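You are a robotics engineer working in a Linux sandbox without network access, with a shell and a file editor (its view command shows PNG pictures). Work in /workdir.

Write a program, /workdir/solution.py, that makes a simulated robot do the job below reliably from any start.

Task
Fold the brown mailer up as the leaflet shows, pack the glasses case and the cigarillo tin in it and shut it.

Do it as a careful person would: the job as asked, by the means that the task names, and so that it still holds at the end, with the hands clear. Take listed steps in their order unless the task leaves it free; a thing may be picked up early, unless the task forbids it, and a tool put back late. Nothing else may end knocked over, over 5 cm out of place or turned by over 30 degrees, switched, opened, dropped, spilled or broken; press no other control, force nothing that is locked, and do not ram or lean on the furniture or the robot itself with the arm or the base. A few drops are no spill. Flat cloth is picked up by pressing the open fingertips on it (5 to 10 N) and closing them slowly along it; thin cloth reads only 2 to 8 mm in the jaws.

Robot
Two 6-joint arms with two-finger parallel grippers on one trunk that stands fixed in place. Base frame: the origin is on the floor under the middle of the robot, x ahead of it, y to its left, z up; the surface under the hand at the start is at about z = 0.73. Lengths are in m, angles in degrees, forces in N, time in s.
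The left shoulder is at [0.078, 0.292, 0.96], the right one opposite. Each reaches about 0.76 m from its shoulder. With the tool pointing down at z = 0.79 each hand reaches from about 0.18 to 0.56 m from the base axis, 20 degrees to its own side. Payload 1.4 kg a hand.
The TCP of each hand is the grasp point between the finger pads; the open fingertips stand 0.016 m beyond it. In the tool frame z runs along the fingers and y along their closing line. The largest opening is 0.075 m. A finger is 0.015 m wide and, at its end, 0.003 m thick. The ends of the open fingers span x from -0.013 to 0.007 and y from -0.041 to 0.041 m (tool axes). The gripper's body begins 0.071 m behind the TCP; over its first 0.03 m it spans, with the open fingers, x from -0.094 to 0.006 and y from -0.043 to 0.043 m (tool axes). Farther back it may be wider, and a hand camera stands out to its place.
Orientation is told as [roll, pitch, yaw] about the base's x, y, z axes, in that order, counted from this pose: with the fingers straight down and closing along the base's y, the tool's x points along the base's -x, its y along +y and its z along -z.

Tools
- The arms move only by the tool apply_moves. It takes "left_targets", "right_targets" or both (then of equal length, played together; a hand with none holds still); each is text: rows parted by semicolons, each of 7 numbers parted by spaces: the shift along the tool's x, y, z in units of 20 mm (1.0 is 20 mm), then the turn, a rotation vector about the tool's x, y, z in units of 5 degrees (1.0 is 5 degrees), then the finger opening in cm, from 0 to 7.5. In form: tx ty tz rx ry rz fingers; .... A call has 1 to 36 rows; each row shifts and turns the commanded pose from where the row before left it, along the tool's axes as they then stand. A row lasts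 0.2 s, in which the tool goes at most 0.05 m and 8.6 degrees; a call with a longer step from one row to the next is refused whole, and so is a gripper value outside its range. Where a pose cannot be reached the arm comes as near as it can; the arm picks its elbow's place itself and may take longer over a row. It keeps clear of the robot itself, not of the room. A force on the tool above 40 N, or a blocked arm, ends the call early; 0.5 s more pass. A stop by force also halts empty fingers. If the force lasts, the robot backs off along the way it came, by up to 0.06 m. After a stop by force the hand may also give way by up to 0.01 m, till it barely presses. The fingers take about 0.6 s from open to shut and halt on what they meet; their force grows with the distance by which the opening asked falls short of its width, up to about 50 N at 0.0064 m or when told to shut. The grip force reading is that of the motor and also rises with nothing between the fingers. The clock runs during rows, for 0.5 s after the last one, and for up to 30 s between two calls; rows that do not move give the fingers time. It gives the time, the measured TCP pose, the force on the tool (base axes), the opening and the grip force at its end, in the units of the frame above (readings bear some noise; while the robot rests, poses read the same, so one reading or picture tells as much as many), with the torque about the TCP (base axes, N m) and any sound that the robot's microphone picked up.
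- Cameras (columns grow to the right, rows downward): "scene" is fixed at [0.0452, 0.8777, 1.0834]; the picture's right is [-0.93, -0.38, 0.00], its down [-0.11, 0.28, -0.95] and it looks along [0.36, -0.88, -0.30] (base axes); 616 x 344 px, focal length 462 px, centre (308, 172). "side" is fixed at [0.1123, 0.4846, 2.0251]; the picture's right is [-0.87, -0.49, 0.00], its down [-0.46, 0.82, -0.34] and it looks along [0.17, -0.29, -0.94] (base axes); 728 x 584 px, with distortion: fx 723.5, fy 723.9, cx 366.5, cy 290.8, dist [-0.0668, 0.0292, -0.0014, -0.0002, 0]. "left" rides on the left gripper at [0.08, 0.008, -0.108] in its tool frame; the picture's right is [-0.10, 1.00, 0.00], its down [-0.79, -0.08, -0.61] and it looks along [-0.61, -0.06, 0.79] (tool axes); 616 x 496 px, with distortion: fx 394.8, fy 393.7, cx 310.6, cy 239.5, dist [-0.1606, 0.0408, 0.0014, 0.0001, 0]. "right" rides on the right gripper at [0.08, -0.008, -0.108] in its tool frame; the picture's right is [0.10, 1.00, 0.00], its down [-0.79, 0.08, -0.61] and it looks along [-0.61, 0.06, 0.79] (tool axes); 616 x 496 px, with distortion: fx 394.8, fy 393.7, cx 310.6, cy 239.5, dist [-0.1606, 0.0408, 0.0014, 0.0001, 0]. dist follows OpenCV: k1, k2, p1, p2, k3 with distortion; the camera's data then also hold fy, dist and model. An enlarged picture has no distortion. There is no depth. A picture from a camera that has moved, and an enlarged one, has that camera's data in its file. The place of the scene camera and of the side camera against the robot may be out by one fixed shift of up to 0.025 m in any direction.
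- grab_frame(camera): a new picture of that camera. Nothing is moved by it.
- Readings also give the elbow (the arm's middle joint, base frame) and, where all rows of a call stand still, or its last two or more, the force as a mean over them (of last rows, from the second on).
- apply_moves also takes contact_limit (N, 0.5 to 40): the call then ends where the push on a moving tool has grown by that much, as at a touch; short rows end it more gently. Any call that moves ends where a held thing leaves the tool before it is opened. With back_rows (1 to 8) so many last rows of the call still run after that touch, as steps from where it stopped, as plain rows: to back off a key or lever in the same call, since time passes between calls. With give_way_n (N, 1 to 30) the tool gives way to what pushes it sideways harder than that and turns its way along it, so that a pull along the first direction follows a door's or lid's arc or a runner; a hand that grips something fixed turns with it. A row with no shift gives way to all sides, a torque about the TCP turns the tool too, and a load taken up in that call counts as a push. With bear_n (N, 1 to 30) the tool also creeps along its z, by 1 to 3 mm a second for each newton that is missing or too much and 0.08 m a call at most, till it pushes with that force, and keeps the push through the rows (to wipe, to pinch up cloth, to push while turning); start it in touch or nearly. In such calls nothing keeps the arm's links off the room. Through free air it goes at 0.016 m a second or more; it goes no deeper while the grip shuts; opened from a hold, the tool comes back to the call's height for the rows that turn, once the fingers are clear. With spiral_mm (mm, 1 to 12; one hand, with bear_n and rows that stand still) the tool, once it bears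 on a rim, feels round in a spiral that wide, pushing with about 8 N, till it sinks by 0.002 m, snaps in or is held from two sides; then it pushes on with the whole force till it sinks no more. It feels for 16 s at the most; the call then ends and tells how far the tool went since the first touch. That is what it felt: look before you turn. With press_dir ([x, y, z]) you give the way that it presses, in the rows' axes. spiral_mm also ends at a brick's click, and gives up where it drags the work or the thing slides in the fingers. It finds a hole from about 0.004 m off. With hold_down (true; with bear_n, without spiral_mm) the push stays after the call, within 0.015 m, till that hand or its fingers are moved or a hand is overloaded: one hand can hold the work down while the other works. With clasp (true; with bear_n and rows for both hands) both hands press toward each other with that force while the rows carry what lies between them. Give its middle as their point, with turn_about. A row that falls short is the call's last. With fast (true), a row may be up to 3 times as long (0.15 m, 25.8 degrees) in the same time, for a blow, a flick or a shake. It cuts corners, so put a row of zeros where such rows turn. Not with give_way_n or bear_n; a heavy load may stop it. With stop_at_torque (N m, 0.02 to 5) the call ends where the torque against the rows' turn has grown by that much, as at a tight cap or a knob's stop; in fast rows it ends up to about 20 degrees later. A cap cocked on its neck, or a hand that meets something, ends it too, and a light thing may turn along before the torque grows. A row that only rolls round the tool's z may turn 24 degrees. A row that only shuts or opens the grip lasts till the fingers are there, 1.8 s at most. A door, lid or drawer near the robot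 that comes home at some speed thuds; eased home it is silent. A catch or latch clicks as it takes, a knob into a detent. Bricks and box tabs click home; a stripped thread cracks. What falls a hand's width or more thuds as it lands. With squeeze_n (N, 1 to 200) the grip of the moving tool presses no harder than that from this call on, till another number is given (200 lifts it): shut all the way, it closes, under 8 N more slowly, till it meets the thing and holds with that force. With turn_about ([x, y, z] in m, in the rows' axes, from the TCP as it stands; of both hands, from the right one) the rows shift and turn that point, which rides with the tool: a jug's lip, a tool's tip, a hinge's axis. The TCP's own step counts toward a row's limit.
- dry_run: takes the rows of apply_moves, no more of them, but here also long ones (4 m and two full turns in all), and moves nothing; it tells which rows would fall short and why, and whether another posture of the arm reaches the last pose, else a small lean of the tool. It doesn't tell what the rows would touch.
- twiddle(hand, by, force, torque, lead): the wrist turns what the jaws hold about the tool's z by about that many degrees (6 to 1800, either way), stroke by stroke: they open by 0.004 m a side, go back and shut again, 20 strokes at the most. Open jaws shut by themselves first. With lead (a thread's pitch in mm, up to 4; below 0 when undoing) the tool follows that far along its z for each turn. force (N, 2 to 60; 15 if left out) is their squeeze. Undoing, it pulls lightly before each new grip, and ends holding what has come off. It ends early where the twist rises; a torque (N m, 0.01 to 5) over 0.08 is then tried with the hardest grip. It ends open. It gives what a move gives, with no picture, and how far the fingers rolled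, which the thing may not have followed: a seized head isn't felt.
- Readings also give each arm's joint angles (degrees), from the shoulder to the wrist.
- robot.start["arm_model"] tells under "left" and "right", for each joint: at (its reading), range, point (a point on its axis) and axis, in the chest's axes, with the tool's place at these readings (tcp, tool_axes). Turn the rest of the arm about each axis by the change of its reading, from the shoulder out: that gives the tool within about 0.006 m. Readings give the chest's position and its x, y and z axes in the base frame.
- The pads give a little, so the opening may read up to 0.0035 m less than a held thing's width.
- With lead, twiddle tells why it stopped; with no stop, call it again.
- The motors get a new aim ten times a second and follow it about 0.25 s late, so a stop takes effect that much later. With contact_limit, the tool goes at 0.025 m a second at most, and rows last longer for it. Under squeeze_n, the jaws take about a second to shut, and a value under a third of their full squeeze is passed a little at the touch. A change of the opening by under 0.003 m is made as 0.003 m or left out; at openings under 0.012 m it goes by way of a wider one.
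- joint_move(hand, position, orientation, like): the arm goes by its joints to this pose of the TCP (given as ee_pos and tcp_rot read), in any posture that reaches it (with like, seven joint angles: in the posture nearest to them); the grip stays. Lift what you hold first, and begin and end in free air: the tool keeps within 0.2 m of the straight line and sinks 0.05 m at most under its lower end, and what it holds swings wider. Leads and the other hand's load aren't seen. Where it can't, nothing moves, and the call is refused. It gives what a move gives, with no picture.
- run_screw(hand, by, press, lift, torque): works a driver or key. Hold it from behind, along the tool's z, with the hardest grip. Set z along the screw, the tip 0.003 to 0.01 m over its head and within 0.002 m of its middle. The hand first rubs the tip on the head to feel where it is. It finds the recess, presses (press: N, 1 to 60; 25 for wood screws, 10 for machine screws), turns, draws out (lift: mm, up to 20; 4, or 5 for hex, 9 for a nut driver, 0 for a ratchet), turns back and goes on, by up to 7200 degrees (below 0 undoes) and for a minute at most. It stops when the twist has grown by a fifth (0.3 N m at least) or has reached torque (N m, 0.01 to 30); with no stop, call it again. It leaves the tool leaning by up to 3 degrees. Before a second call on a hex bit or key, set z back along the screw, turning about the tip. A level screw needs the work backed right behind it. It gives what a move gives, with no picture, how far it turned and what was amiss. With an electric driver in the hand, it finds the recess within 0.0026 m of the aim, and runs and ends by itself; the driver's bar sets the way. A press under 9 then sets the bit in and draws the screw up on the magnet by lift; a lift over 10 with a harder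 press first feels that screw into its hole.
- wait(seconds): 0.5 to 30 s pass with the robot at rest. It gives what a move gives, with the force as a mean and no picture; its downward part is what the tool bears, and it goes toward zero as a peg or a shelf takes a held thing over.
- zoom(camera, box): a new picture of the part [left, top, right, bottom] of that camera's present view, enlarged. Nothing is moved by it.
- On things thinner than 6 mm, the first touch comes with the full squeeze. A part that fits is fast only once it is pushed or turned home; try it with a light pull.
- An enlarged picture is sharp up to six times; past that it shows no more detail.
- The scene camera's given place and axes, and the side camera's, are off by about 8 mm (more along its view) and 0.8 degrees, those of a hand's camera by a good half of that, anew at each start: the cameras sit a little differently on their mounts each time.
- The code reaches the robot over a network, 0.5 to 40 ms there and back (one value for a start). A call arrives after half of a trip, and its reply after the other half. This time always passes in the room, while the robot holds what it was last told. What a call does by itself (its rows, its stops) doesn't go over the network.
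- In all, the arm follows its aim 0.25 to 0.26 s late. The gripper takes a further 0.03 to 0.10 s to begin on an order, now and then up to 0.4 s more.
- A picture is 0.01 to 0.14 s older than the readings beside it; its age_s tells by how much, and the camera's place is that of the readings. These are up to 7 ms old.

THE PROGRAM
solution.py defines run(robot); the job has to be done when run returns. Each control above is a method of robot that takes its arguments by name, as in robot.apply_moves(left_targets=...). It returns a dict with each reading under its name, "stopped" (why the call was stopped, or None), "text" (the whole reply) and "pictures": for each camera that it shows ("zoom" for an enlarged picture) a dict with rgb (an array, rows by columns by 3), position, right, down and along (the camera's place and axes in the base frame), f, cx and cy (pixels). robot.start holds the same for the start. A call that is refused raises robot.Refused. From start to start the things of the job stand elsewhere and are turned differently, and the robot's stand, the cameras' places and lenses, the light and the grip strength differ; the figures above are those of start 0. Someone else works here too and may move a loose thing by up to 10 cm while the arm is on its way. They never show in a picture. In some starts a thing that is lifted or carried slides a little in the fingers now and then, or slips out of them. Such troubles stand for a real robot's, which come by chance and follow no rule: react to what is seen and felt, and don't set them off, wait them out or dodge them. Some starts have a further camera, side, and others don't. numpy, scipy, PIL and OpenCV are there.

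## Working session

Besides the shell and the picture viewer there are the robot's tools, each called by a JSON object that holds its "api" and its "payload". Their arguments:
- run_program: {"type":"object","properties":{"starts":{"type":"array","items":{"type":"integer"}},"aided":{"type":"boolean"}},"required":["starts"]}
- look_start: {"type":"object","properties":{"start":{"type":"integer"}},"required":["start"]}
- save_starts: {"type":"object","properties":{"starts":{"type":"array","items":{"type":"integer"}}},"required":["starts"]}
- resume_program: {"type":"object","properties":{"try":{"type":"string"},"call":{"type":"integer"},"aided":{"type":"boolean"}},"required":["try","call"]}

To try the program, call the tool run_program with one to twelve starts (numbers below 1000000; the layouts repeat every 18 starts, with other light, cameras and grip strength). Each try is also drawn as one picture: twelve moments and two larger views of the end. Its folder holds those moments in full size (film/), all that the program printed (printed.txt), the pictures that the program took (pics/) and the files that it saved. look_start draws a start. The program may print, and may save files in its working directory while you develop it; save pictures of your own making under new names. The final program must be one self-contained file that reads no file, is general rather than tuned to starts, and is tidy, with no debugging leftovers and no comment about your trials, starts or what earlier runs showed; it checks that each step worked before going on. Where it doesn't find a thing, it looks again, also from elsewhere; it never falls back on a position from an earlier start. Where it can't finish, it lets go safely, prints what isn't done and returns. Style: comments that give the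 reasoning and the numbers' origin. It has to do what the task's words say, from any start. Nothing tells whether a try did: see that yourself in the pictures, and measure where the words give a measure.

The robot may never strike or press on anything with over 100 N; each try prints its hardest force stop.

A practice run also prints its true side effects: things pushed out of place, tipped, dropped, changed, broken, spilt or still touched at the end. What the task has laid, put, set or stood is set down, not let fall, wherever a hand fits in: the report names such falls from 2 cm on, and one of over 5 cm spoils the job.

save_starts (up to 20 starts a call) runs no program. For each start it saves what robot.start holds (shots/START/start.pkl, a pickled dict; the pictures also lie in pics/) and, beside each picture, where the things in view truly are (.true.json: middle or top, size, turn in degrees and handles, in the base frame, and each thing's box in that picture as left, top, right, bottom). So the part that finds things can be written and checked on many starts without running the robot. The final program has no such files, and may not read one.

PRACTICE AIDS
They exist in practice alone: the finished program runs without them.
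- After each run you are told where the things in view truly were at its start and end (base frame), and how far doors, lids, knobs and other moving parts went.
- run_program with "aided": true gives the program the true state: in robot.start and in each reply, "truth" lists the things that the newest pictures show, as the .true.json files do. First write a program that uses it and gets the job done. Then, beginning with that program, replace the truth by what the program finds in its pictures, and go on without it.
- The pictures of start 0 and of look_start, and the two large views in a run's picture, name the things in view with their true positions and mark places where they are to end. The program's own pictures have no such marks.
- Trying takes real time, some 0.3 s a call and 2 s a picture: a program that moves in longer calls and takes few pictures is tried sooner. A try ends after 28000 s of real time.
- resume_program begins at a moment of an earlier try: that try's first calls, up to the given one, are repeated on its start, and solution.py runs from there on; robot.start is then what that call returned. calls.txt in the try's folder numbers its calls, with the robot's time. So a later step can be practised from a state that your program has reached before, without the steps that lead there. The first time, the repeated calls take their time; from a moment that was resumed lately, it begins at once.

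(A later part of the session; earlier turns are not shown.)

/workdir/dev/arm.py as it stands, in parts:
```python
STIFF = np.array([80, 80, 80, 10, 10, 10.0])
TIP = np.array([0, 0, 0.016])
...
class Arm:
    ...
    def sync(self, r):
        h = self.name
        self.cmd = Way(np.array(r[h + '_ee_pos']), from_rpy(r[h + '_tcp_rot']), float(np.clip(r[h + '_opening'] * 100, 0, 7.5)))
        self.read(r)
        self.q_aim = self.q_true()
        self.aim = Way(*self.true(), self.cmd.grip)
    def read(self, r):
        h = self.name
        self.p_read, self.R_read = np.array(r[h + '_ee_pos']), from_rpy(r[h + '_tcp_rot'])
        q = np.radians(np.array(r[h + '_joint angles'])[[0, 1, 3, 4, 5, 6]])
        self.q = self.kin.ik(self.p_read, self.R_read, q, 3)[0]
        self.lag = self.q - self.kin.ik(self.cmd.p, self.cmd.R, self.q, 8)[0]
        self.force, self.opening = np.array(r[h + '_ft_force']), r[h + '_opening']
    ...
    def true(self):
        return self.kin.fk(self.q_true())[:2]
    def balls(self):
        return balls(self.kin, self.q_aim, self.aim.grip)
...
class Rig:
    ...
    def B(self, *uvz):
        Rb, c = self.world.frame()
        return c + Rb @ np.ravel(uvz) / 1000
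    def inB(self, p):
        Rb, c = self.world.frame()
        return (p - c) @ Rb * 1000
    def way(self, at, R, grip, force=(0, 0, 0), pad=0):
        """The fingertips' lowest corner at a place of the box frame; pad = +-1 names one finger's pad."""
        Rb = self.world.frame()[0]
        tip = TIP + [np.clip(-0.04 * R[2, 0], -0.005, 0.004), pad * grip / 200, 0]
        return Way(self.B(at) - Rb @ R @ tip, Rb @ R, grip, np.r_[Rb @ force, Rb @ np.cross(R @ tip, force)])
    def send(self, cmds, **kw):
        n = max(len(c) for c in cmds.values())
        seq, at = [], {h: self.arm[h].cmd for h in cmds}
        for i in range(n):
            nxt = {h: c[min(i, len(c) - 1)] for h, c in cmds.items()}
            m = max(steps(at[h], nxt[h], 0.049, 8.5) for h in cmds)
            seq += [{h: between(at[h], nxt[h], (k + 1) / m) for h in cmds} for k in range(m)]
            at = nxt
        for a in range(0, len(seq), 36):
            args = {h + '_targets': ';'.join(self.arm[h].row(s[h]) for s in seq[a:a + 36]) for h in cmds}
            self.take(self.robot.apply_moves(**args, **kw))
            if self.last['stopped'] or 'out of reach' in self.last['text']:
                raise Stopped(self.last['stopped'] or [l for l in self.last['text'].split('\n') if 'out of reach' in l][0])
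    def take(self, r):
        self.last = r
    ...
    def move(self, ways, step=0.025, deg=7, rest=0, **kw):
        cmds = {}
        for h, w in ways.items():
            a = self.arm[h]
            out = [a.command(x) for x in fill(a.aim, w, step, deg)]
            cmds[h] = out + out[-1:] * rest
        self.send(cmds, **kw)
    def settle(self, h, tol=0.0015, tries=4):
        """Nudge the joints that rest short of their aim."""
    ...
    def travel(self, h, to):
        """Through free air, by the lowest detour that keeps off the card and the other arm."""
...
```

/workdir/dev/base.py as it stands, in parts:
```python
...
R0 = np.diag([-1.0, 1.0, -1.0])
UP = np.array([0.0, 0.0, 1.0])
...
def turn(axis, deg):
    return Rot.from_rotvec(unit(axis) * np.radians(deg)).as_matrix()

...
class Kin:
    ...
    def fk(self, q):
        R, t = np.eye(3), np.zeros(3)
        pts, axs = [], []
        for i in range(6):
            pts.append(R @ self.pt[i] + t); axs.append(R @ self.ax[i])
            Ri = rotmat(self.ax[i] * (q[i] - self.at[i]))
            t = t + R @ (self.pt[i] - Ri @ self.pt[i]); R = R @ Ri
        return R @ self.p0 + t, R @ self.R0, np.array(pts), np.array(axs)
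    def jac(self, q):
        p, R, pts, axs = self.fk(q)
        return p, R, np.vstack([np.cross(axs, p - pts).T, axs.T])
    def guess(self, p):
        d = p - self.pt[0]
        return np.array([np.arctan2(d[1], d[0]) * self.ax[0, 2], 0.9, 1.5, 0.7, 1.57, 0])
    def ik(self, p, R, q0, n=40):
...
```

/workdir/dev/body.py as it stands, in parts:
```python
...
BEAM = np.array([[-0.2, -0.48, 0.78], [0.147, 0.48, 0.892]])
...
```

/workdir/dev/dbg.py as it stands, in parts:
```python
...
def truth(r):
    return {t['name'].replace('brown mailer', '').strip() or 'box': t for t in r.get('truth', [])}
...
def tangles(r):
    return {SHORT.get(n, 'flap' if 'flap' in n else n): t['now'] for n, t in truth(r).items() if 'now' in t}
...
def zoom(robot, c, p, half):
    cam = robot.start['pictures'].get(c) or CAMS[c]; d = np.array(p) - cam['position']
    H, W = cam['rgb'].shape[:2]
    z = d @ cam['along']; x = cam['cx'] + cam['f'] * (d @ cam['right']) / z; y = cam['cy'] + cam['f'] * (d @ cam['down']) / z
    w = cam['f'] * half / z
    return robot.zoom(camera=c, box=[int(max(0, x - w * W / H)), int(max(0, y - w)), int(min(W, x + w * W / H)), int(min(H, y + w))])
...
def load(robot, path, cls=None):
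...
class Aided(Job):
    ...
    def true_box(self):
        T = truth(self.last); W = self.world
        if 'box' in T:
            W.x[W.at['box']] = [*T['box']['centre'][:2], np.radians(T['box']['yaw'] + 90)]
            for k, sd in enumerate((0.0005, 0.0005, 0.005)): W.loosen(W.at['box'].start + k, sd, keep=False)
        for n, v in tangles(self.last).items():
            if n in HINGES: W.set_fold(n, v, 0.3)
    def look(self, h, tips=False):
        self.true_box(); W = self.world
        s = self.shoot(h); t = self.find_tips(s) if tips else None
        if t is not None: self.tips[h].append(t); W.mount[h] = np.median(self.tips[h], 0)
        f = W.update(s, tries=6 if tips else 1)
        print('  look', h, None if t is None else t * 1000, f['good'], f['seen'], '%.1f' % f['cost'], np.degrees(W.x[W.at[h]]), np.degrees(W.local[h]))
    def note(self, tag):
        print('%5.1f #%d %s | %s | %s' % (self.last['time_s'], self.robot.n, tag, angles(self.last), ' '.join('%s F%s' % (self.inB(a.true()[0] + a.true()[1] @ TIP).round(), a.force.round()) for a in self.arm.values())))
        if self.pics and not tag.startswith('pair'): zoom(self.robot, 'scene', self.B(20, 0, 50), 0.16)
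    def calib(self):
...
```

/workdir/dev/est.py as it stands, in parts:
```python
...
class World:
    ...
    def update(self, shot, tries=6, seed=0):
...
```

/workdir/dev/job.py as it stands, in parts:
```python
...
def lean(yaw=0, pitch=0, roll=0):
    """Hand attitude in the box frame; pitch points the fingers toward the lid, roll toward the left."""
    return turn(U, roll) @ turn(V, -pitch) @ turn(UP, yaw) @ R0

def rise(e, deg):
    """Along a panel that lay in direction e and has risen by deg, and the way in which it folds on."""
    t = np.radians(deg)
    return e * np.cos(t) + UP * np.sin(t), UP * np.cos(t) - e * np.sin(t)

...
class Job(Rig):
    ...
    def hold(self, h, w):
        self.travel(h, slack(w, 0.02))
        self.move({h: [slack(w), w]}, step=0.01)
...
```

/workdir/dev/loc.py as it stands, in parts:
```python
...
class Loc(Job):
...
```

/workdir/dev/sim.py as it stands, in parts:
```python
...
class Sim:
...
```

View /workdir/start0/pics/000_scene.png

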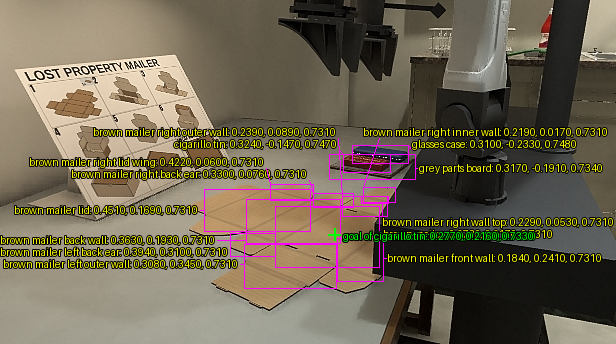

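View /workdir/start0/pics/000_side.png

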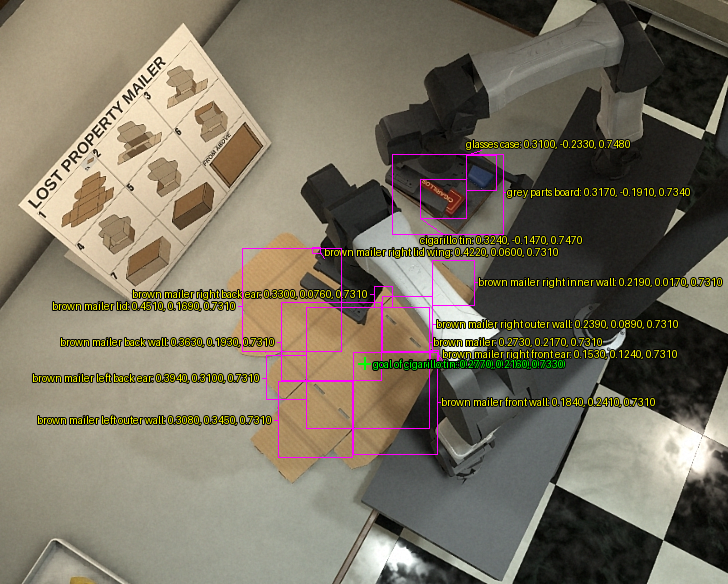

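```bash
cd /workdir && cat dev/e16.py dev/e17.py; for r in 023 024; do echo == $r; cut -c1-250 runs/${r}_start2/printed.txt | tail -32; done
```

```text
def run(robot):
    j = load(robot, '/workdir/runs/018_start2/calib.pkl'); h = 'left'
    w = j.way((30, -12, 3), lean(90, 0, 45), 0, (0, 0, -22))
    j.hold('right', w); j.note('press')
    c, e = np.array([-59, 28, 0]), -U
    R = turn(np.cross(UP, e), 6) @ turn(UP, 90) @ R0
    near = j.edge_lift(c, e, 68, R)[0]
    j.travel(h, near[0]); j.move({h: near[1:]}, step=0.012); j.look(h)
    near, lift, off = j.edge_lift(c, e, 68, R, 6)
    j.move({h: near[1:]}); j.settle(h); j.note('near'); save(j, 'near')
    def show():
        a = j.arm[h]; p, Rt = a.true(); print('   pad', j.inB(p + Rt @ (TIP + [0, np.sign(R[:, 1] @ e) * 0.0375, 0])), np.degrees(a.lag))
    j.move({h: lift[:2]}, step=0.004); j.note('push'); show(); zoom(j.robot, 'scene', j.B(-127, 28, 8), 0.025)
    j.move({h: lift[2:-1]}, step=0.007); j.note('lifted'); show(); zoom(j.robot, 'scene', j.B(-100, 28, 40), 0.07)
    j.move({h: off}, step=0.01); j.look(h); j.note('let go'); save(j, 'up')
def run(robot):
    j = load(robot, '/workdir/runs/023_start2/near.pkl'); h = 'left'
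    c, e = np.array([-59, 28, 0]), -U
    def show(tag, R):
        a = j.arm[h]; p, Rt = a.true(); T = truth(j.last)
        print(tag, 'front', tangles(j.last).get('front'), T['box']['centre'], 'pad', j.inB(p + Rt @ (TIP + [0, np.sign(R[:, 1] @ e) * 0.0375, 0])), 'lag', np.degrees(a.lag), 'F', a.force)
    for tilt, N, zl in ((6, 6, 1.0), (3, 6, 0.5), (6, 9, 0.5), (6, 3.5, 0.5)):
        print('tilt', tilt, 'N', N, 'z', zl)
        R = turn(np.cross(UP, e), tilt) @ turn(UP, 90) @ R0; pad = np.sign(R[:, 1] @ e)
        at = lambda r, z, f=(0, 0, 0): j.way(c + e * r + UP * z, R, 7.5, f, pad)
        j.true_box()
        j.move({h: [at(76, 15), at(72, 8)]}, step=0.01); j.settle(h)
        j.move({h: [at(72, zl)]}, step=0.003); show(' land', R)
        j.move({h: [at(68, zl, -N * e)]}, step=0.003); show(' push', R)
        j.robot.zoom(camera='left', box=[60, 230, 310, 430] if pad < 0 else [310, 230, 560, 430]); zoom(j.robot, 'scene', j.B(-127, 28, 8), 0.025)
        for deg in (3, 6, 10, 16):
            r, t = rise(e, deg)
            j.move({h: [j.way(c + UP * zl + r * 68, R, 7.5, -r * N, pad)]}, step=0.006); show(' %d' % deg, R)
            if deg == 6: zoom(j.robot, 'scene', j.B(-127, 28, 8), 0.025)
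            if deg >= 10 and tangles(j.last).get('front', 0) < 1: break
        j.move({h: [at(78, 22)]}, step=0.01)
== 023
 33.7 #17 press |  box [0.346, 0.14, 0.731] -16.0 t0 | [-175.  329.  232.] F[-1. -2. -1.] [24. -5. 10.] F[-3. -5. 28.]
  look left None 81 94 0.2 [ 0.7  1.1 -1.5  1.4  2.1  1.  -0.   0.1  1.   1. ] [ 0.   0.   0.   0.   0.1 -0. ]
 41.0 #25 near |  box [0.346, 0.14, 0.731] -16.0 t0 | [-98.  29.  11.] F[0. 0. 1.] [24. -5. 10.] F[-2. -4. 28.]
SAVED near at call 25
 42.7 #26 push |  box [0.347, 0.14, 0.731] -16.0 t0 | [-93.  31.   4.] F[-6.  2.  4.] [25. -5. 10.] F[-1. -3. 28.]
   pad [-130.8   31.2    0.8] [ 0.5 -0.2  2.5  9.6 -0.7 -2. ]
 45.6 #28 lifted |  box [0.347, 0.14, 0.731] -16.0 t0 | [-30.  33.  65.] F[-1. -0. -2.] [25. -5. 10.] F[-3. -5. 30.]
   pad [-67.   31.8  56.6] [ 0.1  0.5  0.8 -1.  -0.6  0.2]
  look left None 94 106 0.6 [ 0.6  1.1 -1.5  1.4  2.2  1.1 -0.1  0.1  1.   1. ] [-0.   0.   0.  -0.   0.1  0.1]
 47.4 #31 let go |  box [0.347, 0.14, 0.731] -16.0 t0 | [-104.   31.   48.] F[ 2.  0. -1.] [24. -5. 10.] F[-1. -4. 28.]
SAVED up at call 31
== 024
tilt 6 N 6 z 1.0
 land front 0.0 [0.346, 0.14, 0.731] pad [-135.6   26.5    1.2] lag [-0.5 -0.9 -0.2  0.8  0.1 -0.5] F [0.2 0.4 5.1]
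 push front -0.0 [0.347, 0.14, 0.731] pad [-131.2   26.2    1.1] lag [-0.1  0.3  3.1  8.5 -0.1 -1.9] F [-7.1  3.3  4. ]
 3 front 0.6 [0.347, 0.14, 0.731] pad [-130.9   26.     2. ] lag [-0.   2.3  3.1  7.8 -0.2 -1.9] F [-5.6  3.6 -2.9]
 6 front 2.6 [0.347, 0.14, 0.731] pad [-130.7   26.     4. ] lag [-0.   2.5  3.4  7.1 -0.3 -1.8] F [-5.5  2.6 -3.3]
 10 front 6.7 [0.347, 0.14, 0.731] pad [-130.4   26.     9.3] lag [ 0.   2.2  3.2  7.4 -0.3 -1.8] F [-5.9  1.2 -4. ]
 16 front 0.1 [0.347, 0.14, 0.731] pad [-106.5   25.6   19.6] lag [ 0.   1.7  2.3  4.8 -0.3 -1.1] F [-0.8 -0.5 -1.7]
tilt 3 N 6 z 0.5
 land front 0.1 [0.347, 0.14, 0.731] pad [-129.5   28.6    0.5] lag [ 0.2 -0.6 -0.7  0.8 -0.4  0.3] F [-0.1  0.1  5.4]
 push front -0.0 [0.347, 0.14, 0.731] pad [-131.6   28.9    0.4] lag [ 0.4  0.2  3.   8.7 -0.6 -1.6] F [-7.8  2.2  4.1]
 3 front 0.0 [0.347, 0.14, 0.731] pad [-131.5   28.9    0.3] lag [ 0.4  2.5  3.   7.9 -0.7 -1.5] F [-7.2  1.9 -2. ]
 6 front 1.8 [0.347, 0.14, 0.731] pad [-131.1   28.7    2.6] lag [ 0.4  2.6  3.2  7.4 -0.8 -1.4] F [-7.2  0.6 -3.3]
 10 front 5.0 [0.347, 0.14, 0.731] pad [-130.5   29.     6.4] lag [ 0.4  2.5  3.5  6.9 -0.8 -1.4] F [-6.6  1.4 -3.3]
 16 front 10.7 [0.347, 0.14, 0.731] pad [-130.    28.8   13.6] lag [ 0.4  2.4  3.3  7.1 -1.  -1.3] F [-6.6  0.8 -4.1]
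tilt 6 N 9 z 0.5
 land front 0.0 [0.347, 0.14, 0.731] pad [-134.2   27.8    0.9] lag [-0.  -1.1 -0.1  0.7  0.4  0.1] F [-0.7  0.4  3.8]
Traceback (most recent call last):
  File "solution.py", line 786, in run
    j.move({h: [at(68, zl, -N * e)]}, step=0.003); show(' push', R)
    ~~~~~~^^^^^^^^^^^^^^^^^^^^^^^^^^^^^^^^^^^^^^^
  File "solution.py", line 483, in move
    self.send(cmds, **kw)
    ~~~~~~~~~^^^^^^^^^^^^
  File "solution.py", line 473, in send
    raise Stopped(self.last['stopped'] or [l for l in self.last['text'].split('\n') if 'out of reach' in l][0])
<run_path>.Stopped: stopped in row 4 (right hand): the force on the tool passed its limit at 40 N (the readings are from after the stop); the commanded pose is now the measured one
```

```bash
cd /workdir/dev && python3 - <<'E'
s=open('arm.py').read()
s=s.replace("""            if self.last['stopped'] or 'out of reach' in self.last['text']:
                raise""","""            if self.last['stopped'] or 'out of reach' in self.last['text']:
                for h in cmds: self.arm[h].sync(self.last)
                raise""")
open('arm.py','w').write(s)
E
cat > e19.py <<'E'
def run(robot):
    j = load(robot, '/workdir/runs/018_start2/calib.pkl'); h = 'left'; a = j.arm[h]
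    c, e = np.array([-59, 30, 0]), -U
    def show(tag, R):
        p, Rt = a.true(); T = truth(j.last)
        print(tag, 'front', tangles(j.last).get('front'), T['box']['centre'], 'pad', j.inB(p + Rt @ (TIP + [0, np.sign(R[:, 1] @ e) * a.opening / 2, 0])), 'lag', np.degrees(a.lag), 'F', a.force, a.opening, j.last[h + '_grasp_force'])
    R = turn(UP, 90) @ R0; pad = np.sign(R[:, 1] @ e); axis = np.cross(e, UP)
    j.travel(h, j.way(c + e * 71 + UP * 30, R, 7.5, pad=pad)); j.move({h: [j.way(c + e * 71 + UP * 14, R, 7.5, pad=pad)]}); j.look(h)
    for tilt, press, sq in ((-4, 14, 8), (-5.5, 14, 8), (-4, 18, 12)):
        print('pinch', tilt, press, sq); j.true_box()
        heel = lambda deg, z, g, f=(0, 0, 0): j.way(c - e * 4 + UP * z, turn(axis, deg) @ R, 7.4, f, -pad)._replace(grip=g)
        j.move({h: [heel(tilt, 25, 7.5), heel(tilt, 11, 7.5)]}, step=0.01); j.settle(h, 0.001)
        j.move({h: [heel(tilt, 3, 7.5), heel(tilt, 3, 7.5, -press * UP)]}, step=0.004); show(' land', R)
        j.move({h: [heel(tilt, 3, 0, -press * UP)]}, rest=5, squeeze_n=sq); show(' shut', R)
        if tilt == -4 and sq == 8: zoom(j.robot, 'scene', j.B(-90, 30, 8), 0.04)
        for top in (10, 24):
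            j.move({h: [heel(d, 3, 0, -press * UP) for d in range(top - 12, top + 1, 3)]}); show(' roll %d' % top, R)
            if tangles(j.last)['front'] < 2: break
        j.move({h: [heel(tilt, 3, 0, -press * UP), heel(tilt, 3, 7.5, -press * UP)]}, rest=1); j.move({h: [heel(tilt, 3, 7.5), heel(tilt, 25, 7.5)]})
    j.move({h: [j.way(c + e * 80 + UP * 30, R, 7.5, pad=pad)]})
    j.hold('right', j.way((30, -8, 3), lean(90, 0, 40), 0, (0, 0, -14))); j.note('press')
    for tilt, N in ((0, 6), (3, 6), (0, 9), (-3, 8)):
        print('tilt', tilt, 'N', N)
        R = turn(np.cross(UP, e), tilt) @ turn(UP, 90) @ R0
        at = lambda r, z, f=(0, 0, 0): j.way(c + e * r + UP * z, R, 7.5, f, pad)
        j.true_box()
        j.move({h: [at(76, 15), at(72, 8)]}, step=0.01); j.settle(h)
        j.move({h: [at(72, 0), at(68, 0, -N * e - UP)]}, step=0.004); show(' push', R)
        ws = []
        for deg in range(4, 29, 4):
            r, t = rise(e, deg); ws.append(j.way(c + r * 68, R, 7.5, -r * N + t * deg / 10, pad))
        j.move({h: ws}, step=0.006); show(' up', R)
        j.move({h: [at(80, 32)]}, step=0.01)
E
./mk.sh base.py vis.py body.py est.py arm.py job.py dbg.py e19.py
```

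```text
(no output)
```

{"api": "resume_program", "payload": {"try": "018_start2", "call": 15, "aided": true}}

```text
start 2: the program crashed; ended at 36 s after 7 calls; force stops 0; side effects: none; picture: runs/026_start2/film.png
truly, at the start (base frame, m): brown mailer middle [0.346, 0.14, 0.731], turned -106.0 degrees; glasses case middle [0.405, -0.208, 0.748], turned -117.0 degrees; brown mailer inside top [0.35, 0.138, 0.733], turned -106.0 degrees; cigarillo tin middle [0.483, -0.248, 0.747], turned -117.0 degrees; brown mailer left outer wall middle [0.383, 0.267, 0.731], turned to -0.0 degrees (shut 90.0, open 0.0); brown mailer front wall middle [0.257, 0.165, 0.731], turned to 0.0 degrees (shut 90.0, open 0.0); brown mailer left front ear middle [0.291, 0.281, 0.731], turned to -0.0 degrees (shut 90.0, open 0.0); brown mailer back wall middle [0.435, 0.114, 0.731], turned to -0.0 degrees (shut 90.0, open 0.0); brown mailer left wall top middle [0.393, 0.303, 0.731], turned to 0.0 degrees (shut 90.0, open 0.0); brown mailer left back ear middle [0.468, 0.231, 0.731], turned to 0.0 degrees (shut 90.0, open 0.0); brown mailer left inner wall middle [0.403, 0.338, 0.731], turned to 0.0 degrees (shut 90.0, open 0.0); brown mailer right outer wall middle [0.309, 0.012, 0.731], turned to -0.0 degrees (shut 90.0, open 0.0); brown mailer right front ear middle [0.224, 0.048, 0.731], turned to -0.0 degrees (shut 90.0, open 0.0); brown mailer right back ear middle [0.4, -0.002, 0.731], turned to 0.0 degrees (shut 90.0, open 0.0); brown mailer lid middle [0.523, 0.088, 0.731], turned to -0.0 degrees (shut 90.0, open 0.0); brown mailer left lid wing middle [0.554, 0.196, 0.731], turned to 0.0 degrees (shut 90.0, open 0.0)
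truly, at the end (base frame, m): brown mailer middle [0.346, 0.14, 0.731], turned -106.0 degrees; glasses case middle [0.405, -0.208, 0.748], turned -117.0 degrees; brown mailer inside top [0.35, 0.138, 0.733], turned -106.0 degrees; cigarillo tin middle [0.483, -0.248, 0.747], turned -117.0 degrees; brown mailer front wall middle [0.257, 0.165, 0.731], turned to 0.0 degrees (shut 90.0, open 0.0); brown mailer left front ear middle [0.291, 0.281, 0.731], turned to -0.0 degrees (shut 90.0, open 0.0); brown mailer left outer wall middle [0.383, 0.267, 0.731], turned to -0.0 degrees (shut 90.0, open 0.0); brown mailer right front ear middle [0.224, 0.048, 0.731], turned to -0.0 degrees (shut 90.0, open 0.0); brown mailer left wall top middle [0.393, 0.303, 0.731], turned to 0.0 degrees (shut 90.0, open 0.0); brown mailer right outer wall middle [0.309, 0.012, 0.731], turned to -0.0 degrees (shut 90.0, open 0.0); brown mailer back wall middle [0.435, 0.114, 0.731], turned to -0.0 degrees (shut 90.0, open 0.0); brown mailer left inner wall middle [0.403, 0.338, 0.731], turned to 0.0 degrees (shut 90.0, open 0.0); brown mailer left back ear middle [0.468, 0.231, 0.731], turned to 0.0 degrees (shut 90.0, open 0.0); brown mailer right wall top middle [0.299, -0.024, 0.731], turned to 0.0 degrees (shut 90.0, open 0.0); brown mailer right back ear middle [0.4, -0.002, 0.731], turned to 0.0 degrees (shut 90.0, open 0.0); brown mailer right inner wall middle [0.289, -0.059, 0.731], turned to 0.0 degrees (shut 90.0, open 0.0)
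truly, parts that move: brown mailer left outer wall turns from 90 (shut) to 0 (open) degrees: -0 at the start, -0 to -0 on the way, -0 at the end; brown mailer front wall turns from 90 (shut) to 0 (open) degrees: 0 at the start, 0 to 0 on the way, 0 at the end; brown mailer left front ear turns from 90 (shut) to 0 (open) degrees: -0 at the start, -0 to -0 on the way, -0 at the end; brown mailer back wall turns from 90 (shut) to 0 (open) degrees: -0 at the start, -0 to -0 on the way, -0 at the end; brown mailer left wall top turns from 90 (shut) to 0 (open) degrees: 0 at the start, 0 to 0 on the way, 0 at the end; brown mailer left back ear turns from 90 (shut) to 0 (open) degrees: 0 at the start, 0 to 0 on the way, 0 at the end; brown mailer left inner wall turns from 90 (shut) to 0 (open) degrees: 0 at the start, 0 to 0 on the way, 0 at the end; brown mailer right outer wall turns from 90 (shut) to 0 (open) degrees: -0 at the start, -0 to -0 on the way, -0 at the end
  look left None 71 84 0.2 [ 0.6  1.1 -1.6  1.5  2.2  1.1 -0.   0.1  1.   1. ] [-0.  -0.   0.   0.   0.1  0. ]
pinch -4 14 8
Traceback (most recent call last):
  File "solution.py", line 786, in run
    j.move({h: [heel(tilt, 3, 7.5), heel(tilt, 3, 7.5, -press * UP)]}, step=0.004); show(' land', R)
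    ~~~~~~^^^^^^^^^^^^^^^^^^^^^^^^^^^^^^^^^^^^^^^^^^^^^^^^^^^^^^^^^^^^^^^^^^^^^^^^
  File "solution.py", line 484, in move
    self.send(cmds, **kw)
    ~~~~~~~~~^^^^^^^^^^^^
  File "solution.py", line 474, in send
    raise Stopped(self.last['stopped'] or [l for l in self.last['text'].split('\n') if 'out of reach' in l][0])
<run_path>.Stopped: left hand out of reach, approached as far as the arm can: row 8 (row 8: the arm would meet the robot's body; short by 0.01 m and 2.0 degrees)
```

```bash
cd /workdir && python3 - <<'E'
import json,glob
for s in range(18):
    T={}
    for f in glob.glob('shots/%d/pics/*.true.json'%s):
        T.update({t['name']:t for t in json.load(open(f))['things']})
    print(s,[(n,t['centre'],t.get('yaw'),t.get('size')) for n,t in T.items() if not n.startswith('brown mailer ') and n not in('glasses case','cigarillo tin')], 'side' if glob.glob('shots/%d/pics/*side.png'%s) else '')
E
cat dev/map.py; ls pics
```

```text
0 [('brown mailer', [0.273, 0.217, 0.731], -105.0, [0.196, 0.118, 0.003]), ('grey parts board', [0.317, -0.191, 0.734], -9.0, [0.16, 0.17, 0.008])] side
1 [('brown mailer', [0.31, 0.297, 0.731], -62.0, [0.196, 0.118, 0.003]), ('grey parts board', [0.306, -0.101, 0.734], 66.0, [0.16, 0.17, 0.008])] side
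2 [('brown mailer', [0.346, 0.14, 0.731], -106.0, [0.196, 0.118, 0.003])] side
3 [('brown mailer', [0.435, 0.188, 0.731], -98.0, [0.196, 0.118, 0.003]), ('grey parts board', [0.496, -0.247, 0.734], 166.0, [0.16, 0.17, 0.008])] side
4 [('brown mailer', [0.401, 0.142, 0.731], -122.0, [0.196, 0.118, 0.003])] side
5 [('brown mailer', [0.439, 0.089, 0.731], -53.0, [0.196, 0.118, 0.003])] side
6 [('brown mailer', [0.341, 0.135, 0.731], -54.0, [0.196, 0.118, 0.003])] side
7 [('brown mailer', [0.35, 0.141, 0.731], -114.0, [0.196, 0.118, 0.003])] side
8 [('brown mailer', [0.428, 0.015, 0.731], -116.0, [0.196, 0.118, 0.003]), ('grey parts board', [0.496, -0.321, 0.734], 76.0, [0.16, 0.17, 0.008]), ('yellow napkin', [0.587, 0.742, 0.753], None, None)] side
9 [('brown mailer', [0.404, 0.283, 0.731], -102.0, [0.196, 0.118, 0.003])] side
10 [('brown mailer', [0.325, 0.233, 0.731], -101.0, [0.196, 0.118, 0.003])] side
11 [('brown mailer', [0.306, 0.027, 0.731], -104.0, [0.196, 0.118, 0.003]), ('grey parts board', [0.424, -0.38, 0.734], -29.0, [0.16, 0.17, 0.008])] side
12 [('brown mailer', [0.449, 0.151, 0.731], -64.0, [0.196, 0.118, 0.003]), ('yellow napkin', [0.587, 0.692, 0.753], None, None), ('white linen tub', [0.6, 0.695, 0.745], -90.0, [0.22, 0.16, 0.03])] side
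13 [('brown mailer', [0.368, 0.252, 0.731], -46.0, [0.196, 0.118, 0.003]), ('grey parts board', [0.434, -0.225, 0.734], 45.0, [0.16, 0.17, 0.008])] side
14 [('brown mailer', [0.443, 0.123, 0.731], -68.0, [0.196, 0.118, 0.003])] side
15 [('brown mailer', [0.382, 0.171, 0.731], -53.0, [0.196, 0.118, 0.003])] side
16 [('brown mailer', [0.479, 0.155, 0.731], -79.0, [0.196, 0.118, 0.003]), ('grey parts board', [0.545, -0.197, 0.734], 116.0, [0.16, 0.17, 0.008])] side
17 [('brown mailer', [0.463, 0.17, 0.731], -124.0, [0.196, 0.118, 0.003])] side
import pickle, json, sys
exec(open('/workdir/dev/base.py').read()); exec(open('/workdir/dev/vis.py').read())
ims=[]
S=0.004
for n in range(18):
    st=pickle.load(open('/workdir/shots/%d/start.pkl'%n,'rb'))
    v=View(st['pictures']['side'])
    xs=np.arange(1.0,-0.0,-S); ys=np.arange(0.7,-0.6,-S)
    P=np.stack(list(np.meshgrid(xs,ys,indexing='ij'))+[np.full((len(xs),len(ys)),0.73)],-1)
    im=v.sample(v.rgb,v.project(P))[...,::-1].copy()
    im=(255*(im/255.)**0.7).astype(np.uint8)
    px=lambda p:(int((0.7-p[1])/S),int((1.0-p[0])/S))
    for y in (0.3,-0.3):
        cv2.circle(im,px((0.06,y)),int(0.535/S),(0,160,0),1)
    cv2.line(im,px((0,0)),px((1,0)),(255,0,0),1); cv2.line(im,px((0.4,-0.05)),px((0.4,0.05)),(255,0,0),1)
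    cv2.putText(im,str(n),(3,18),0,0.6,(0,0,255),2)
    ims.append(im)
ims+= [0*ims[0]]*2
cv2.imwrite('/workdir/pics/a.png',np.vstack([np.hstack(ims[i:i+5]) for i in range(0,20,5)]))
a.png
all_scene0.png
all_scene1.png
all_side0.png
all_side1.png
leaf.png
mos.png
```

```bash
cd /workdir && python3 dev/map.py
```

```text
(no output)
```

View /workdir/pics/a.png

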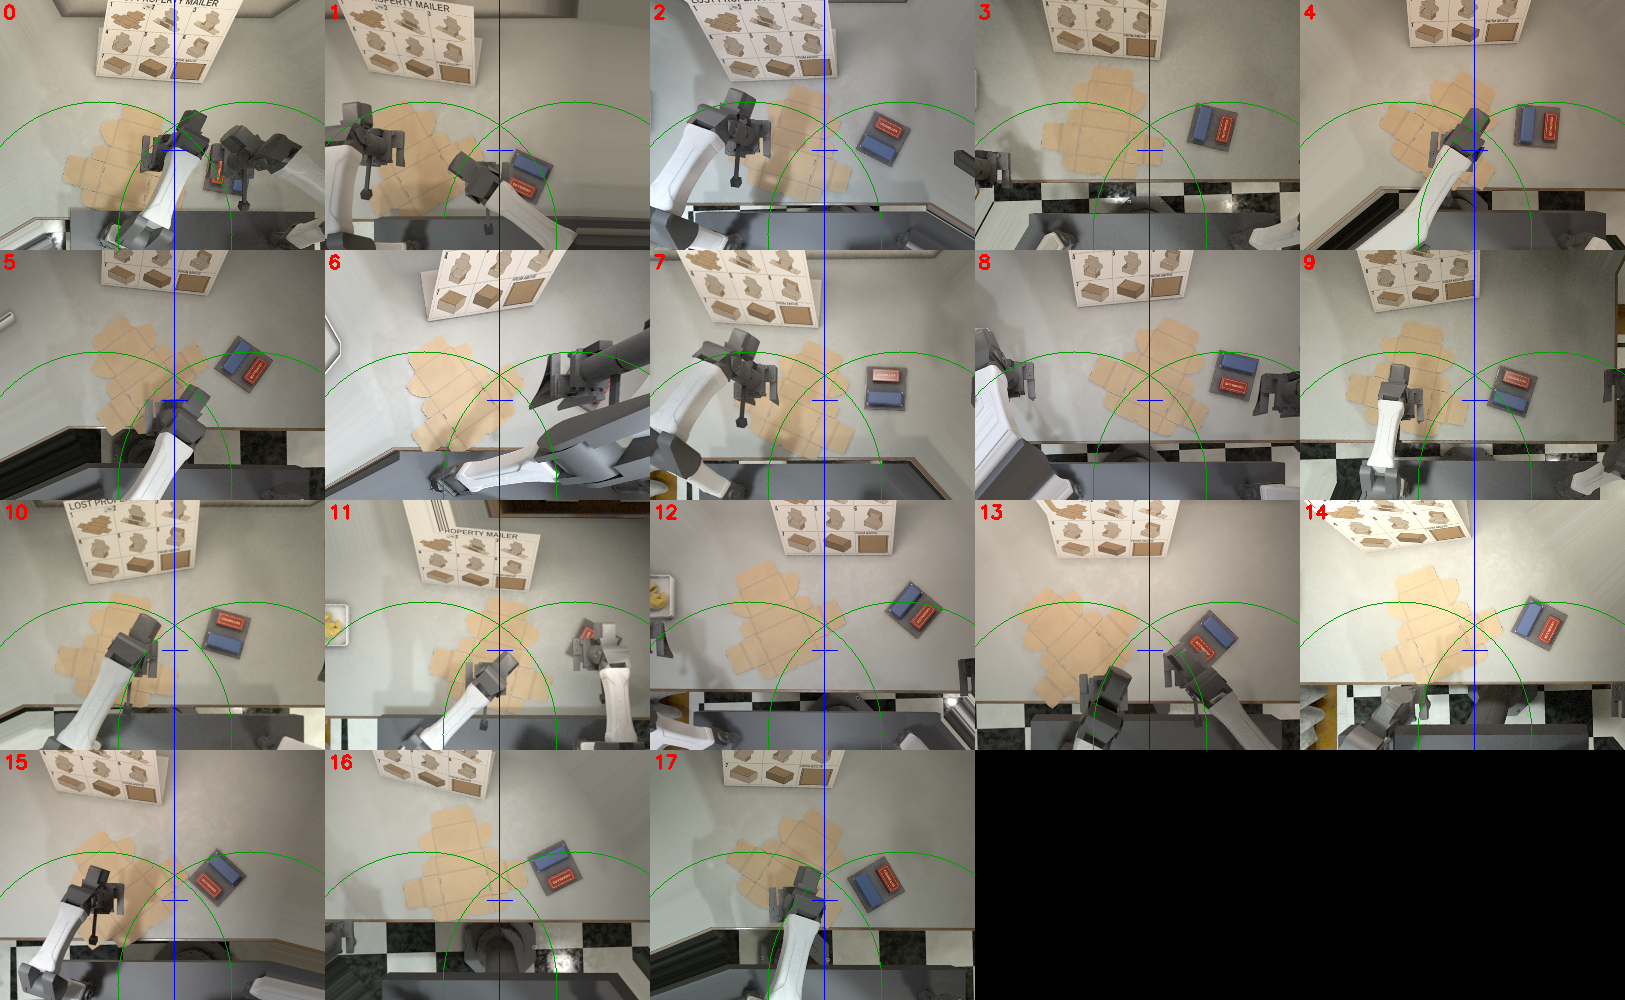

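```bash
cd /workdir/dev && cat > /tmp/t1.py <<'E'
exec(open('/workdir/dev/loc.py').read())
s=Sim(2); j=Loc(s); h='left'; kin=j.arm[h].kin
c, e = np.array([-59, 30, 0]), -U; axis=np.cross(e,UP)
for yaw in (90,-90):
  R = turn(UP, yaw) @ R0; pad = np.sign(R[:, 1] @ e)
  w=j.way(c - e * 4 + UP * 3, turn(axis, -4) @ R, 7.4, -14*UP, -pad)
  q,err=kin.ik(w.p,w.R,kin.guess(w.p)); load=kin.jac(q)[2].T@w.force/STIFF
  print(w.p*1000,np.degrees(q),np.degrees(load),err)
  for qq in (q,q+load*1.2):
    b=balls(kin,qq,7.5); d=np.linalg.norm(np.maximum(np.maximum(BEAM[0]-b[:,:3],b[:,:3]-BEAM[1]),0),axis=1)-b[:,3]
    i=d.argmin(); print(i,len(b),d[i]*1000,b[i]*1000, kin.fk(qq)[0]*1000)
print(kin.fk(q)[2]*1000)
E
python3 /tmp/t1.py; cat fitclear.py | head -60; grep -n "stopped\|reach" ../runs/026_start2/calls.txt | tail; tail -5 ../runs/026_start2/calls.txt | cut -c1-600
```

```text
[264.8 194.5 746.4] [ 16.2  17.1 150.4   8.5  90.   90.2] [ 0.   2.4  1.7  4.4  3.5 -0.2] 1.1550216270201418e-05
9 59 54.135700132873815 [215.1 215.  800.8  14. ] [264.8 194.5 746.4]
9 59 18.160764339318693 [179.2 234.1 794.7  14. ] [219.8 220.4 731.4]
[264.8 194.5 746.4] [ 38.5  19.6 146.   10.7  91.5 -67.5] [ 0.   2.4  1.5  2.7 -4.8  0.2] 1.6914294325021323e-05
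27 59 29.59886926222312 [190.6 129.4 800.8  14. ] [264.8 194.5 746.4]
27 59 -1.5442698584480097 [159.5 140.3 797.1  14. ] [223.  206.3 731.4]
[[  59.9  299.9  919. ]
 [  75.6  287.4  959.9]
 [ 144.8  232.4 1208.6]
 [ 237.8  158.3  986.1]
 [ 272.4  130.9  914.8]
 [ 243.9  154.7  877. ]]
import pickle,re,sys,glob
exec(open('/workdir/dev/base.py').read())
from scipy.optimize import least_squares
np.set_printoptions(precision=0,suppress=True,linewidth=200)
def frames(kin,q,h,g):
    p,R,pts,ax=kin.fk(q)
    def fr(x,y): 
        x=unit(x); z=unit(np.cross(x,y)); return np.stack([x,np.cross(z,x),z],1)
    out=[(R,p),(R,p+R[:,1]*g/200),(R@np.diag([1,-1,1]),p-R[:,1]*g/200),(R@np.diag([1,1 if h=='left' else -1,1]),p),
         (fr(ax[4],np.cross(ax[5],ax[4])),pts[4]),(fr(ax[4],ax[3]),pts[3]),(fr(pts[3]-pts[2],ax[2]),pts[3])]
    return np.array([o[0] for o in out]),np.array([o[1] for o in out])
rows=[]
for f in glob.glob('/workdir/runs/*/clear.pkl'):
  d=pickle.load(open(f,'rb')); s=d['start']
  kin={h:Kin(s['arm_model'][h],np.array(s['chest position'])) for h in HANDS}
  for x in d['data']:
    fix=x['fix']; mov='left' if fix=='right' else 'right'
    m=re.match(mov+r' hand would fall short: row [\d, ]+\(row (\d+): the arm would meet the other arm; short by ([\d.]+) m and ([\d.]+)',x['text'])
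    if m and int(m[1])>4 and '\n' not in x['text'].strip():
        k=int(m[1])-3-float(m[2])/0.01
        if k<0 or float(m[2])>0.02: continue
        i=int(k); q=x['qs'][i]+(k-i)*(x['qs'][min(i+1,33)]-x['qs'][i]); hit=1
    elif 'every' in x['text']: q=x['qs'][-1]; hit=0
    else: continue
    rows.append((frames(kin[fix],x['qa'],fix,7.5),frames(kin[mov],q,mov,7.5),hit))
print(len(rows))
RA=np.array([r[0][0] for r in rows]);pA=np.array([r[0][1] for r in rows])*1000;RB=np.array([r[1][0] for r in rows]);pB=np.array([r[1][1] for r in rows])*1000;hit=np.array([r[2] for r in rows])
caps=[('wrist',[0],[-44,0,-85,-44,0,-130,29]),('railA',[0],[-4,-36,-72,-4,36,-72,10]),('railB',[0],[-84,-36,-72,-84,36,-72,10]),
('sideL',[0],[-4,36,-75,-84,36,-75,10]),('sideR',[0],[-4,-36,-75,-84,-36,-75,10]),
('fs',[1,2],[2,2,12,0,8,-55,4]),('fl',[1,2],[-5,2,12,-85,8,-55,4]),('ft',[1,2],[0,16,-55,-85,16,-55,6]),
('cam',[3],[80,8,-108,88,8,-120,16]),('stalk',[3],[80,4,-115,-20,0,-115,6]),
('l5',[4],[0,0,-10,0,0,0,15]),('l5b',[4],[-40,0,-30,-40,0,10,29]),('l4',[5],[45,0,-74,65,0,-74,32]),('l4b',[5],[0,-20,0,0,20,0,29]),('l4c',[5],[50,0,0,50,0,-70,15]),
('fore',[6],[-40,0,0,-200,0,30,25])]
def segd(a0,a1,b0,b1):
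    u,v,w=a1-a0,b1-b0,a0-b0
    A,B,C,D,E=(u*u).sum(-1)+1e-9,(u*v).sum(-1),(v*v).sum(-1)+1e-9,(u*w).sum(-1),(v*w).sum(-1)
    s=np.clip((B*E-C*D)/(A*C-B*B+1e-9),0,1); t=np.clip((B*s+E)/C,0,1); s=np.clip((B*t-D)/A,0,1)
    return np.linalg.norm(w+s[...,None]*u-t[...,None]*v,axis=-1)
idx=[(i,f) for i,c in enumerate(caps) for f in c[1]]; I=np.array([a for a,b in idx]); F=np.array([b for a,b in idx])
x0=np.r_[np.array([c[2] for c in caps],float).ravel(),5]
def dist(x):
    c=x[:-1].reshape(-1,7)[I]
    W=lambda R,p,k:np.einsum('nkij,kj->nki',R[:,F],c[:,k:k+3])+p[:,F]
    D=segd(W(RA,pA,0)[:,:,None],W(RA,pA,3)[:,:,None],W(RB,pB,0)[:,None],W(RB,pB,3)[:,None])-c[:,6][:,None]-c[:,6]
    return D.reshape(len(D),-1)
def res(x):
    r=dist(x).min(1)-x[-1]
    return np.r_[np.where(hit,r,np.minimum(r,0))/2,(x-x0)/10]
print('frames check',(pA[0,4]-pA[0,5])@RA[0,5],(pA[0,0]-pA[0,4])@RA[0,4], np.percentile(dist(x0).min(1)[hit>0],[5,25,50,75,95]))
o=least_squares(res,x0,loss='soft_l1',max_nfev=25); x=o.x
D=dist(x); r=D.min(1)-x[-1]; print('margin',x[-1],np.percentile(r[hit>0],[1,5,25,50,75,95,99]))
a=D.argmin(1)[hit>0]; n=len(I); cnt=np.bincount(np.r_[I[a//n],I[a%n]],minlength=len(caps))
for c,v,k in zip(caps,x[:-1].reshape(-1,7),cnt): print(c[0],v,k)
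18 30.9 s grab_frame
19 32.1 s apply_moves
20 32.8 s apply_moves
21 33.6 s apply_moves
22 35.7 s apply_moves
```

```bash
cd /workdir/dev && python3 - <<'E'
s=open('e19.py').read()
a=s.index("    for tilt, press, sq in"); b=s.index("    j.move({h: [j.way(c + e * 80")
s=s[:a]+s[b:]
open('e19.py','w').write(s)
E
./mk.sh base.py vis.py body.py est.py arm.py job.py dbg.py e19.py
```

```text
(no output)
```

{"api": "resume_program", "payload": {"try": "018_start2", "call": 15, "aided": true}}

```text
start 2: the program ran to its end; ended at 71 s after 35 calls; force stops 0; side effects: parcel is still touched; picture: runs/027_start2/film.png
truly, at the start (base frame, m): brown mailer middle [0.346, 0.14, 0.731], turned -106.0 degrees; glasses case middle [0.405, -0.208, 0.748], turned -117.0 degrees; brown mailer inside top [0.35, 0.138, 0.733], turned -106.0 degrees; cigarillo tin middle [0.483, -0.248, 0.747], turned -117.0 degrees; brown mailer left outer wall middle [0.383, 0.267, 0.731], turned to -0.0 degrees (shut 90.0, open 0.0); brown mailer front wall middle [0.257, 0.165, 0.731], turned to 0.0 degrees (shut 90.0, open 0.0); brown mailer left front ear middle [0.291, 0.281, 0.731], turned to -0.0 degrees (shut 90.0, open 0.0); brown mailer back wall middle [0.435, 0.114, 0.731], turned to -0.0 degrees (shut 90.0, open 0.0); brown mailer left wall top middle [0.393, 0.303, 0.731], turned to 0.0 degrees (shut 90.0, open 0.0); brown mailer left back ear middle [0.468, 0.231, 0.731], turned to 0.0 degrees (shut 90.0, open 0.0); brown mailer left inner wall middle [0.403, 0.338, 0.731], turned to 0.0 degrees (shut 90.0, open 0.0); brown mailer right outer wall middle [0.309, 0.012, 0.731], turned to -0.0 degrees (shut 90.0, open 0.0); brown mailer right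 front ear middle [0.224, 0.048, 0.731], turned to -0.0 degrees (shut 90.0, open 0.0); brown mailer right back ear middle [0.4, -0.002, 0.731], turned to 0.0 degrees (shut 90.0, open 0.0); brown mailer lid middle [0.523, 0.088, 0.731], turned to -0.0 degrees (shut 90.0, open 0.0); brown mailer left lid wing middle [0.554, 0.196, 0.731], turned to 0.0 degrees (shut 90.0, open 0.0)
truly, at the end (base frame, m): brown mailer middle [0.351, 0.138, 0.731], turned -108.0 degrees; glasses case middle [0.405, -0.208, 0.748], turned -117.0 degrees; brown mailer inside top [0.355, 0.137, 0.733], turned -108.0 degrees; cigarillo tin middle [0.483, -0.248, 0.747], turned -117.0 degrees; brown mailer front wall middle [0.262, 0.166, 0.732], turned to 0.0 degrees (shut 90.0, open 0.0); brown mailer back wall middle [0.44, 0.11, 0.732], turned to 0.0 degrees (shut 90.0, open 0.0); brown mailer left front ear middle [0.3, 0.282, 0.732], turned to 0.0 degrees (shut 90.0, open 0.0); brown mailer right outer wall middle [0.311, 0.012, 0.732], turned to 0.0 degrees (shut 90.0, open 0.0); brown mailer right back ear middle [0.402, -0.005, 0.732], turned to 0.0 degrees (shut 90.0, open 0.0); brown mailer left outer wall middle [0.391, 0.265, 0.732], turned to 0.0 degrees (shut 90.0, open 0.0); brown mailer right wall top middle [0.299, -0.024, 0.732], turned to -0.0 degrees (shut 90.0, open 0.0); brown mailer left back ear middle [0.475, 0.226, 0.732], turned to 0.0 degrees (shut 90.0, open 0.0); brown mailer right front ear middle [0.227, 0.05, 0.732], turned to 0.0 degrees (shut 90.0, open 0.0); brown mailer lid middle [0.527, 0.083, 0.732], turned to -0.0 degrees (shut 90.0, open 0.0); brown mailer left wall top middle [0.402, 0.3, 0.732], turned to 0.0 degrees (shut 90.0, open 0.0);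 brown mailer right lid wing middle [0.493, -0.025, 0.732], turned to 0.0 degrees (shut 90.0, open 0.0)
truly, parts that move: brown mailer left outer wall turns from 90 (shut) to 0 (open) degrees: -0 at the start, -0 to -0 on the way, 0 at the end; brown mailer front wall turns from 90 (shut) to 0 (open) degrees: 0 at the start, 0 to 0 on the way, 0 at the end; brown mailer left front ear turns from 90 (shut) to 0 (open) degrees: -0 at the start, -0 to -0 on the way, 0 at the end; brown mailer back wall turns from 90 (shut) to 0 (open) degrees: -0 at the start, -0 to -0 on the way, 0 at the end; brown mailer left wall top turns from 90 (shut) to 0 (open) degrees: 0 at the start, 0 to 0 on the way, 0 at the end; brown mailer left back ear turns from 90 (shut) to 0 (open) degrees: 0 at the start, 0 to 0 on the way, 0 at the end; brown mailer left inner wall turns from 90 (shut) to 0 (open) degrees: 0 at the start, 0 to 0 on the way, 0 at the end; brown mailer right outer wall turns from 90 (shut) to 0 (open) degrees: -0 at the start, -0 to -0 on the way, 0 at the end
  look left None 71 84 0.2 [ 0.6  1.1 -1.6  1.5  2.2  1.1 -0.   0.1  1.   1. ] [-0.  -0.   0.   0.   0.1  0. ]
 37.2 #21 press |  box [0.346, 0.14, 0.731] -16.0 t0 | [-104.   32.   30.] F[ 2. -0. -0.] [27.  1. 13.] F[-0. -2. 20.]
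tilt 0 N 6
 push front -0.0 [0.346, 0.139, 0.731] pad [-120.8   27.8    3.6] lag [-0.3 -0.3  2.1  8.6 -0.3 -1.8] F [-5.9  3.3  6.8] 0.0749 0.3
 up front -0.0 [0.346, 0.139, 0.731] pad [-46.7  25.6  39.9] lag [-0.2  1.2  0.6 -0.8 -0.3 -0.7] F [ 0.3  0.2 -1.9] 0.0749 0.0
tilt 3 N 6
 push front -0.0 [0.346, 0.139, 0.731] pad [-131.1   31.2    0.5] lag [-0.   0.   2.8  9.  -0.6 -1.6] F [-8.   5.   7.2] 0.0749 0.2
 up front -0.0 [0.35, 0.139, 0.731] pad [-46.5  32.   42.8] lag [ 0.2  0.9  0.5 -0.5  0.4 -0.3] F [ 0.1  0.2 -1.1] 0.0749 0.1
tilt 0 N 9
 push front 0.0 [0.351, 0.138, 0.731] pad [-124.8   30.5    3.6] lag [ 0.2  0.1  3.2 13.6 -0.4 -2.4] F [-9.   2.3  1.8] 0.0749 0.0
 up front 0.0 [0.351, 0.138, 0.731] pad [-17.3  34.   46.1] lag [-0.2  1.3  0.6 -0.9 -0.5 -0.8] F [ 0.6  0.5 -2.4] 0.0749 0.0
tilt -3 N 8
 push front 0.0 [0.351, 0.138, 0.731] pad [-140.7   30.     9.7] lag [-0.1 -1.1  3.6 15.   0.2 -2.7] F [-13.1   5.2  14.2] 0.0737 0.1
 up front 0.0 [0.351, 0.138, 0.731] pad [-28.2  31.7  40.8] lag [-0.2  1.   0.7 -0.5  0.  -0.5] F [-0.2  0.6 -2.3] 0.0749 0.0
```

```bash
cd /workdir && ls runs/024_start2/pics runs/023_start2/pics | head -40; cat dev/sheet.py; python3 dev/sheet.py 024 3 520 'pics/*zoom*.png'
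```

```text
runs/023_start2/pics:
028_left.json
028_left.png
036_zoom.json
036_zoom.png
038_zoom.json
038_zoom.png
040_left.json
040_left.png

runs/024_start2/pics:
041_zoom.json
041_zoom.png
042_zoom.json
042_zoom.png
046_zoom.json
046_zoom.png
056_zoom.json
056_zoom.png
057_zoom.json
057_zoom.png
060_zoom.json
060_zoom.png
import sys,glob,cv2,numpy as np
# usage: sheet.py runprefix cols width pattern [slice]
d=sorted(glob.glob('/workdir/runs/%s*'%sys.argv[1]))[-1]
cols=int(sys.argv[2]); w=int(sys.argv[3])
fs=[f for f in sorted(glob.glob(d+'/'+(sys.argv[4] if len(sys.argv)>4 else 'pics/*.png'))) if '/000_' not in f]
if len(sys.argv)>5: fs=eval('fs[%s]'%sys.argv[5])
ims=[]
for f in fs:
    im=cv2.imread(f); im=cv2.resize(im,(w,int(im.shape[0]*w/im.shape[1])),interpolation=cv2.INTER_AREA)
    im=(255*(im/255.)**0.75).astype(np.uint8)
    cv2.putText(im,f.split('/')[-1][:-4],(3,14),0,0.5,(0,0,255),1); ims.append(im)
rows=[]
for i in range(0,len(ims),cols):
    r=ims[i:i+cols]; h=max(x.shape[0] for x in r)
    r=[np.pad(x,((0,h-x.shape[0]),(0,0),(0,0))) for x in r]+[np.zeros((h,w,3),np.uint8)]*(cols-len(r))
    rows.append(np.hstack(r))
cv2.imwrite('/workdir/pics/a.png',np.vstack(rows)); print(d,len(fs))
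/workdir/runs/024_start2 6
```

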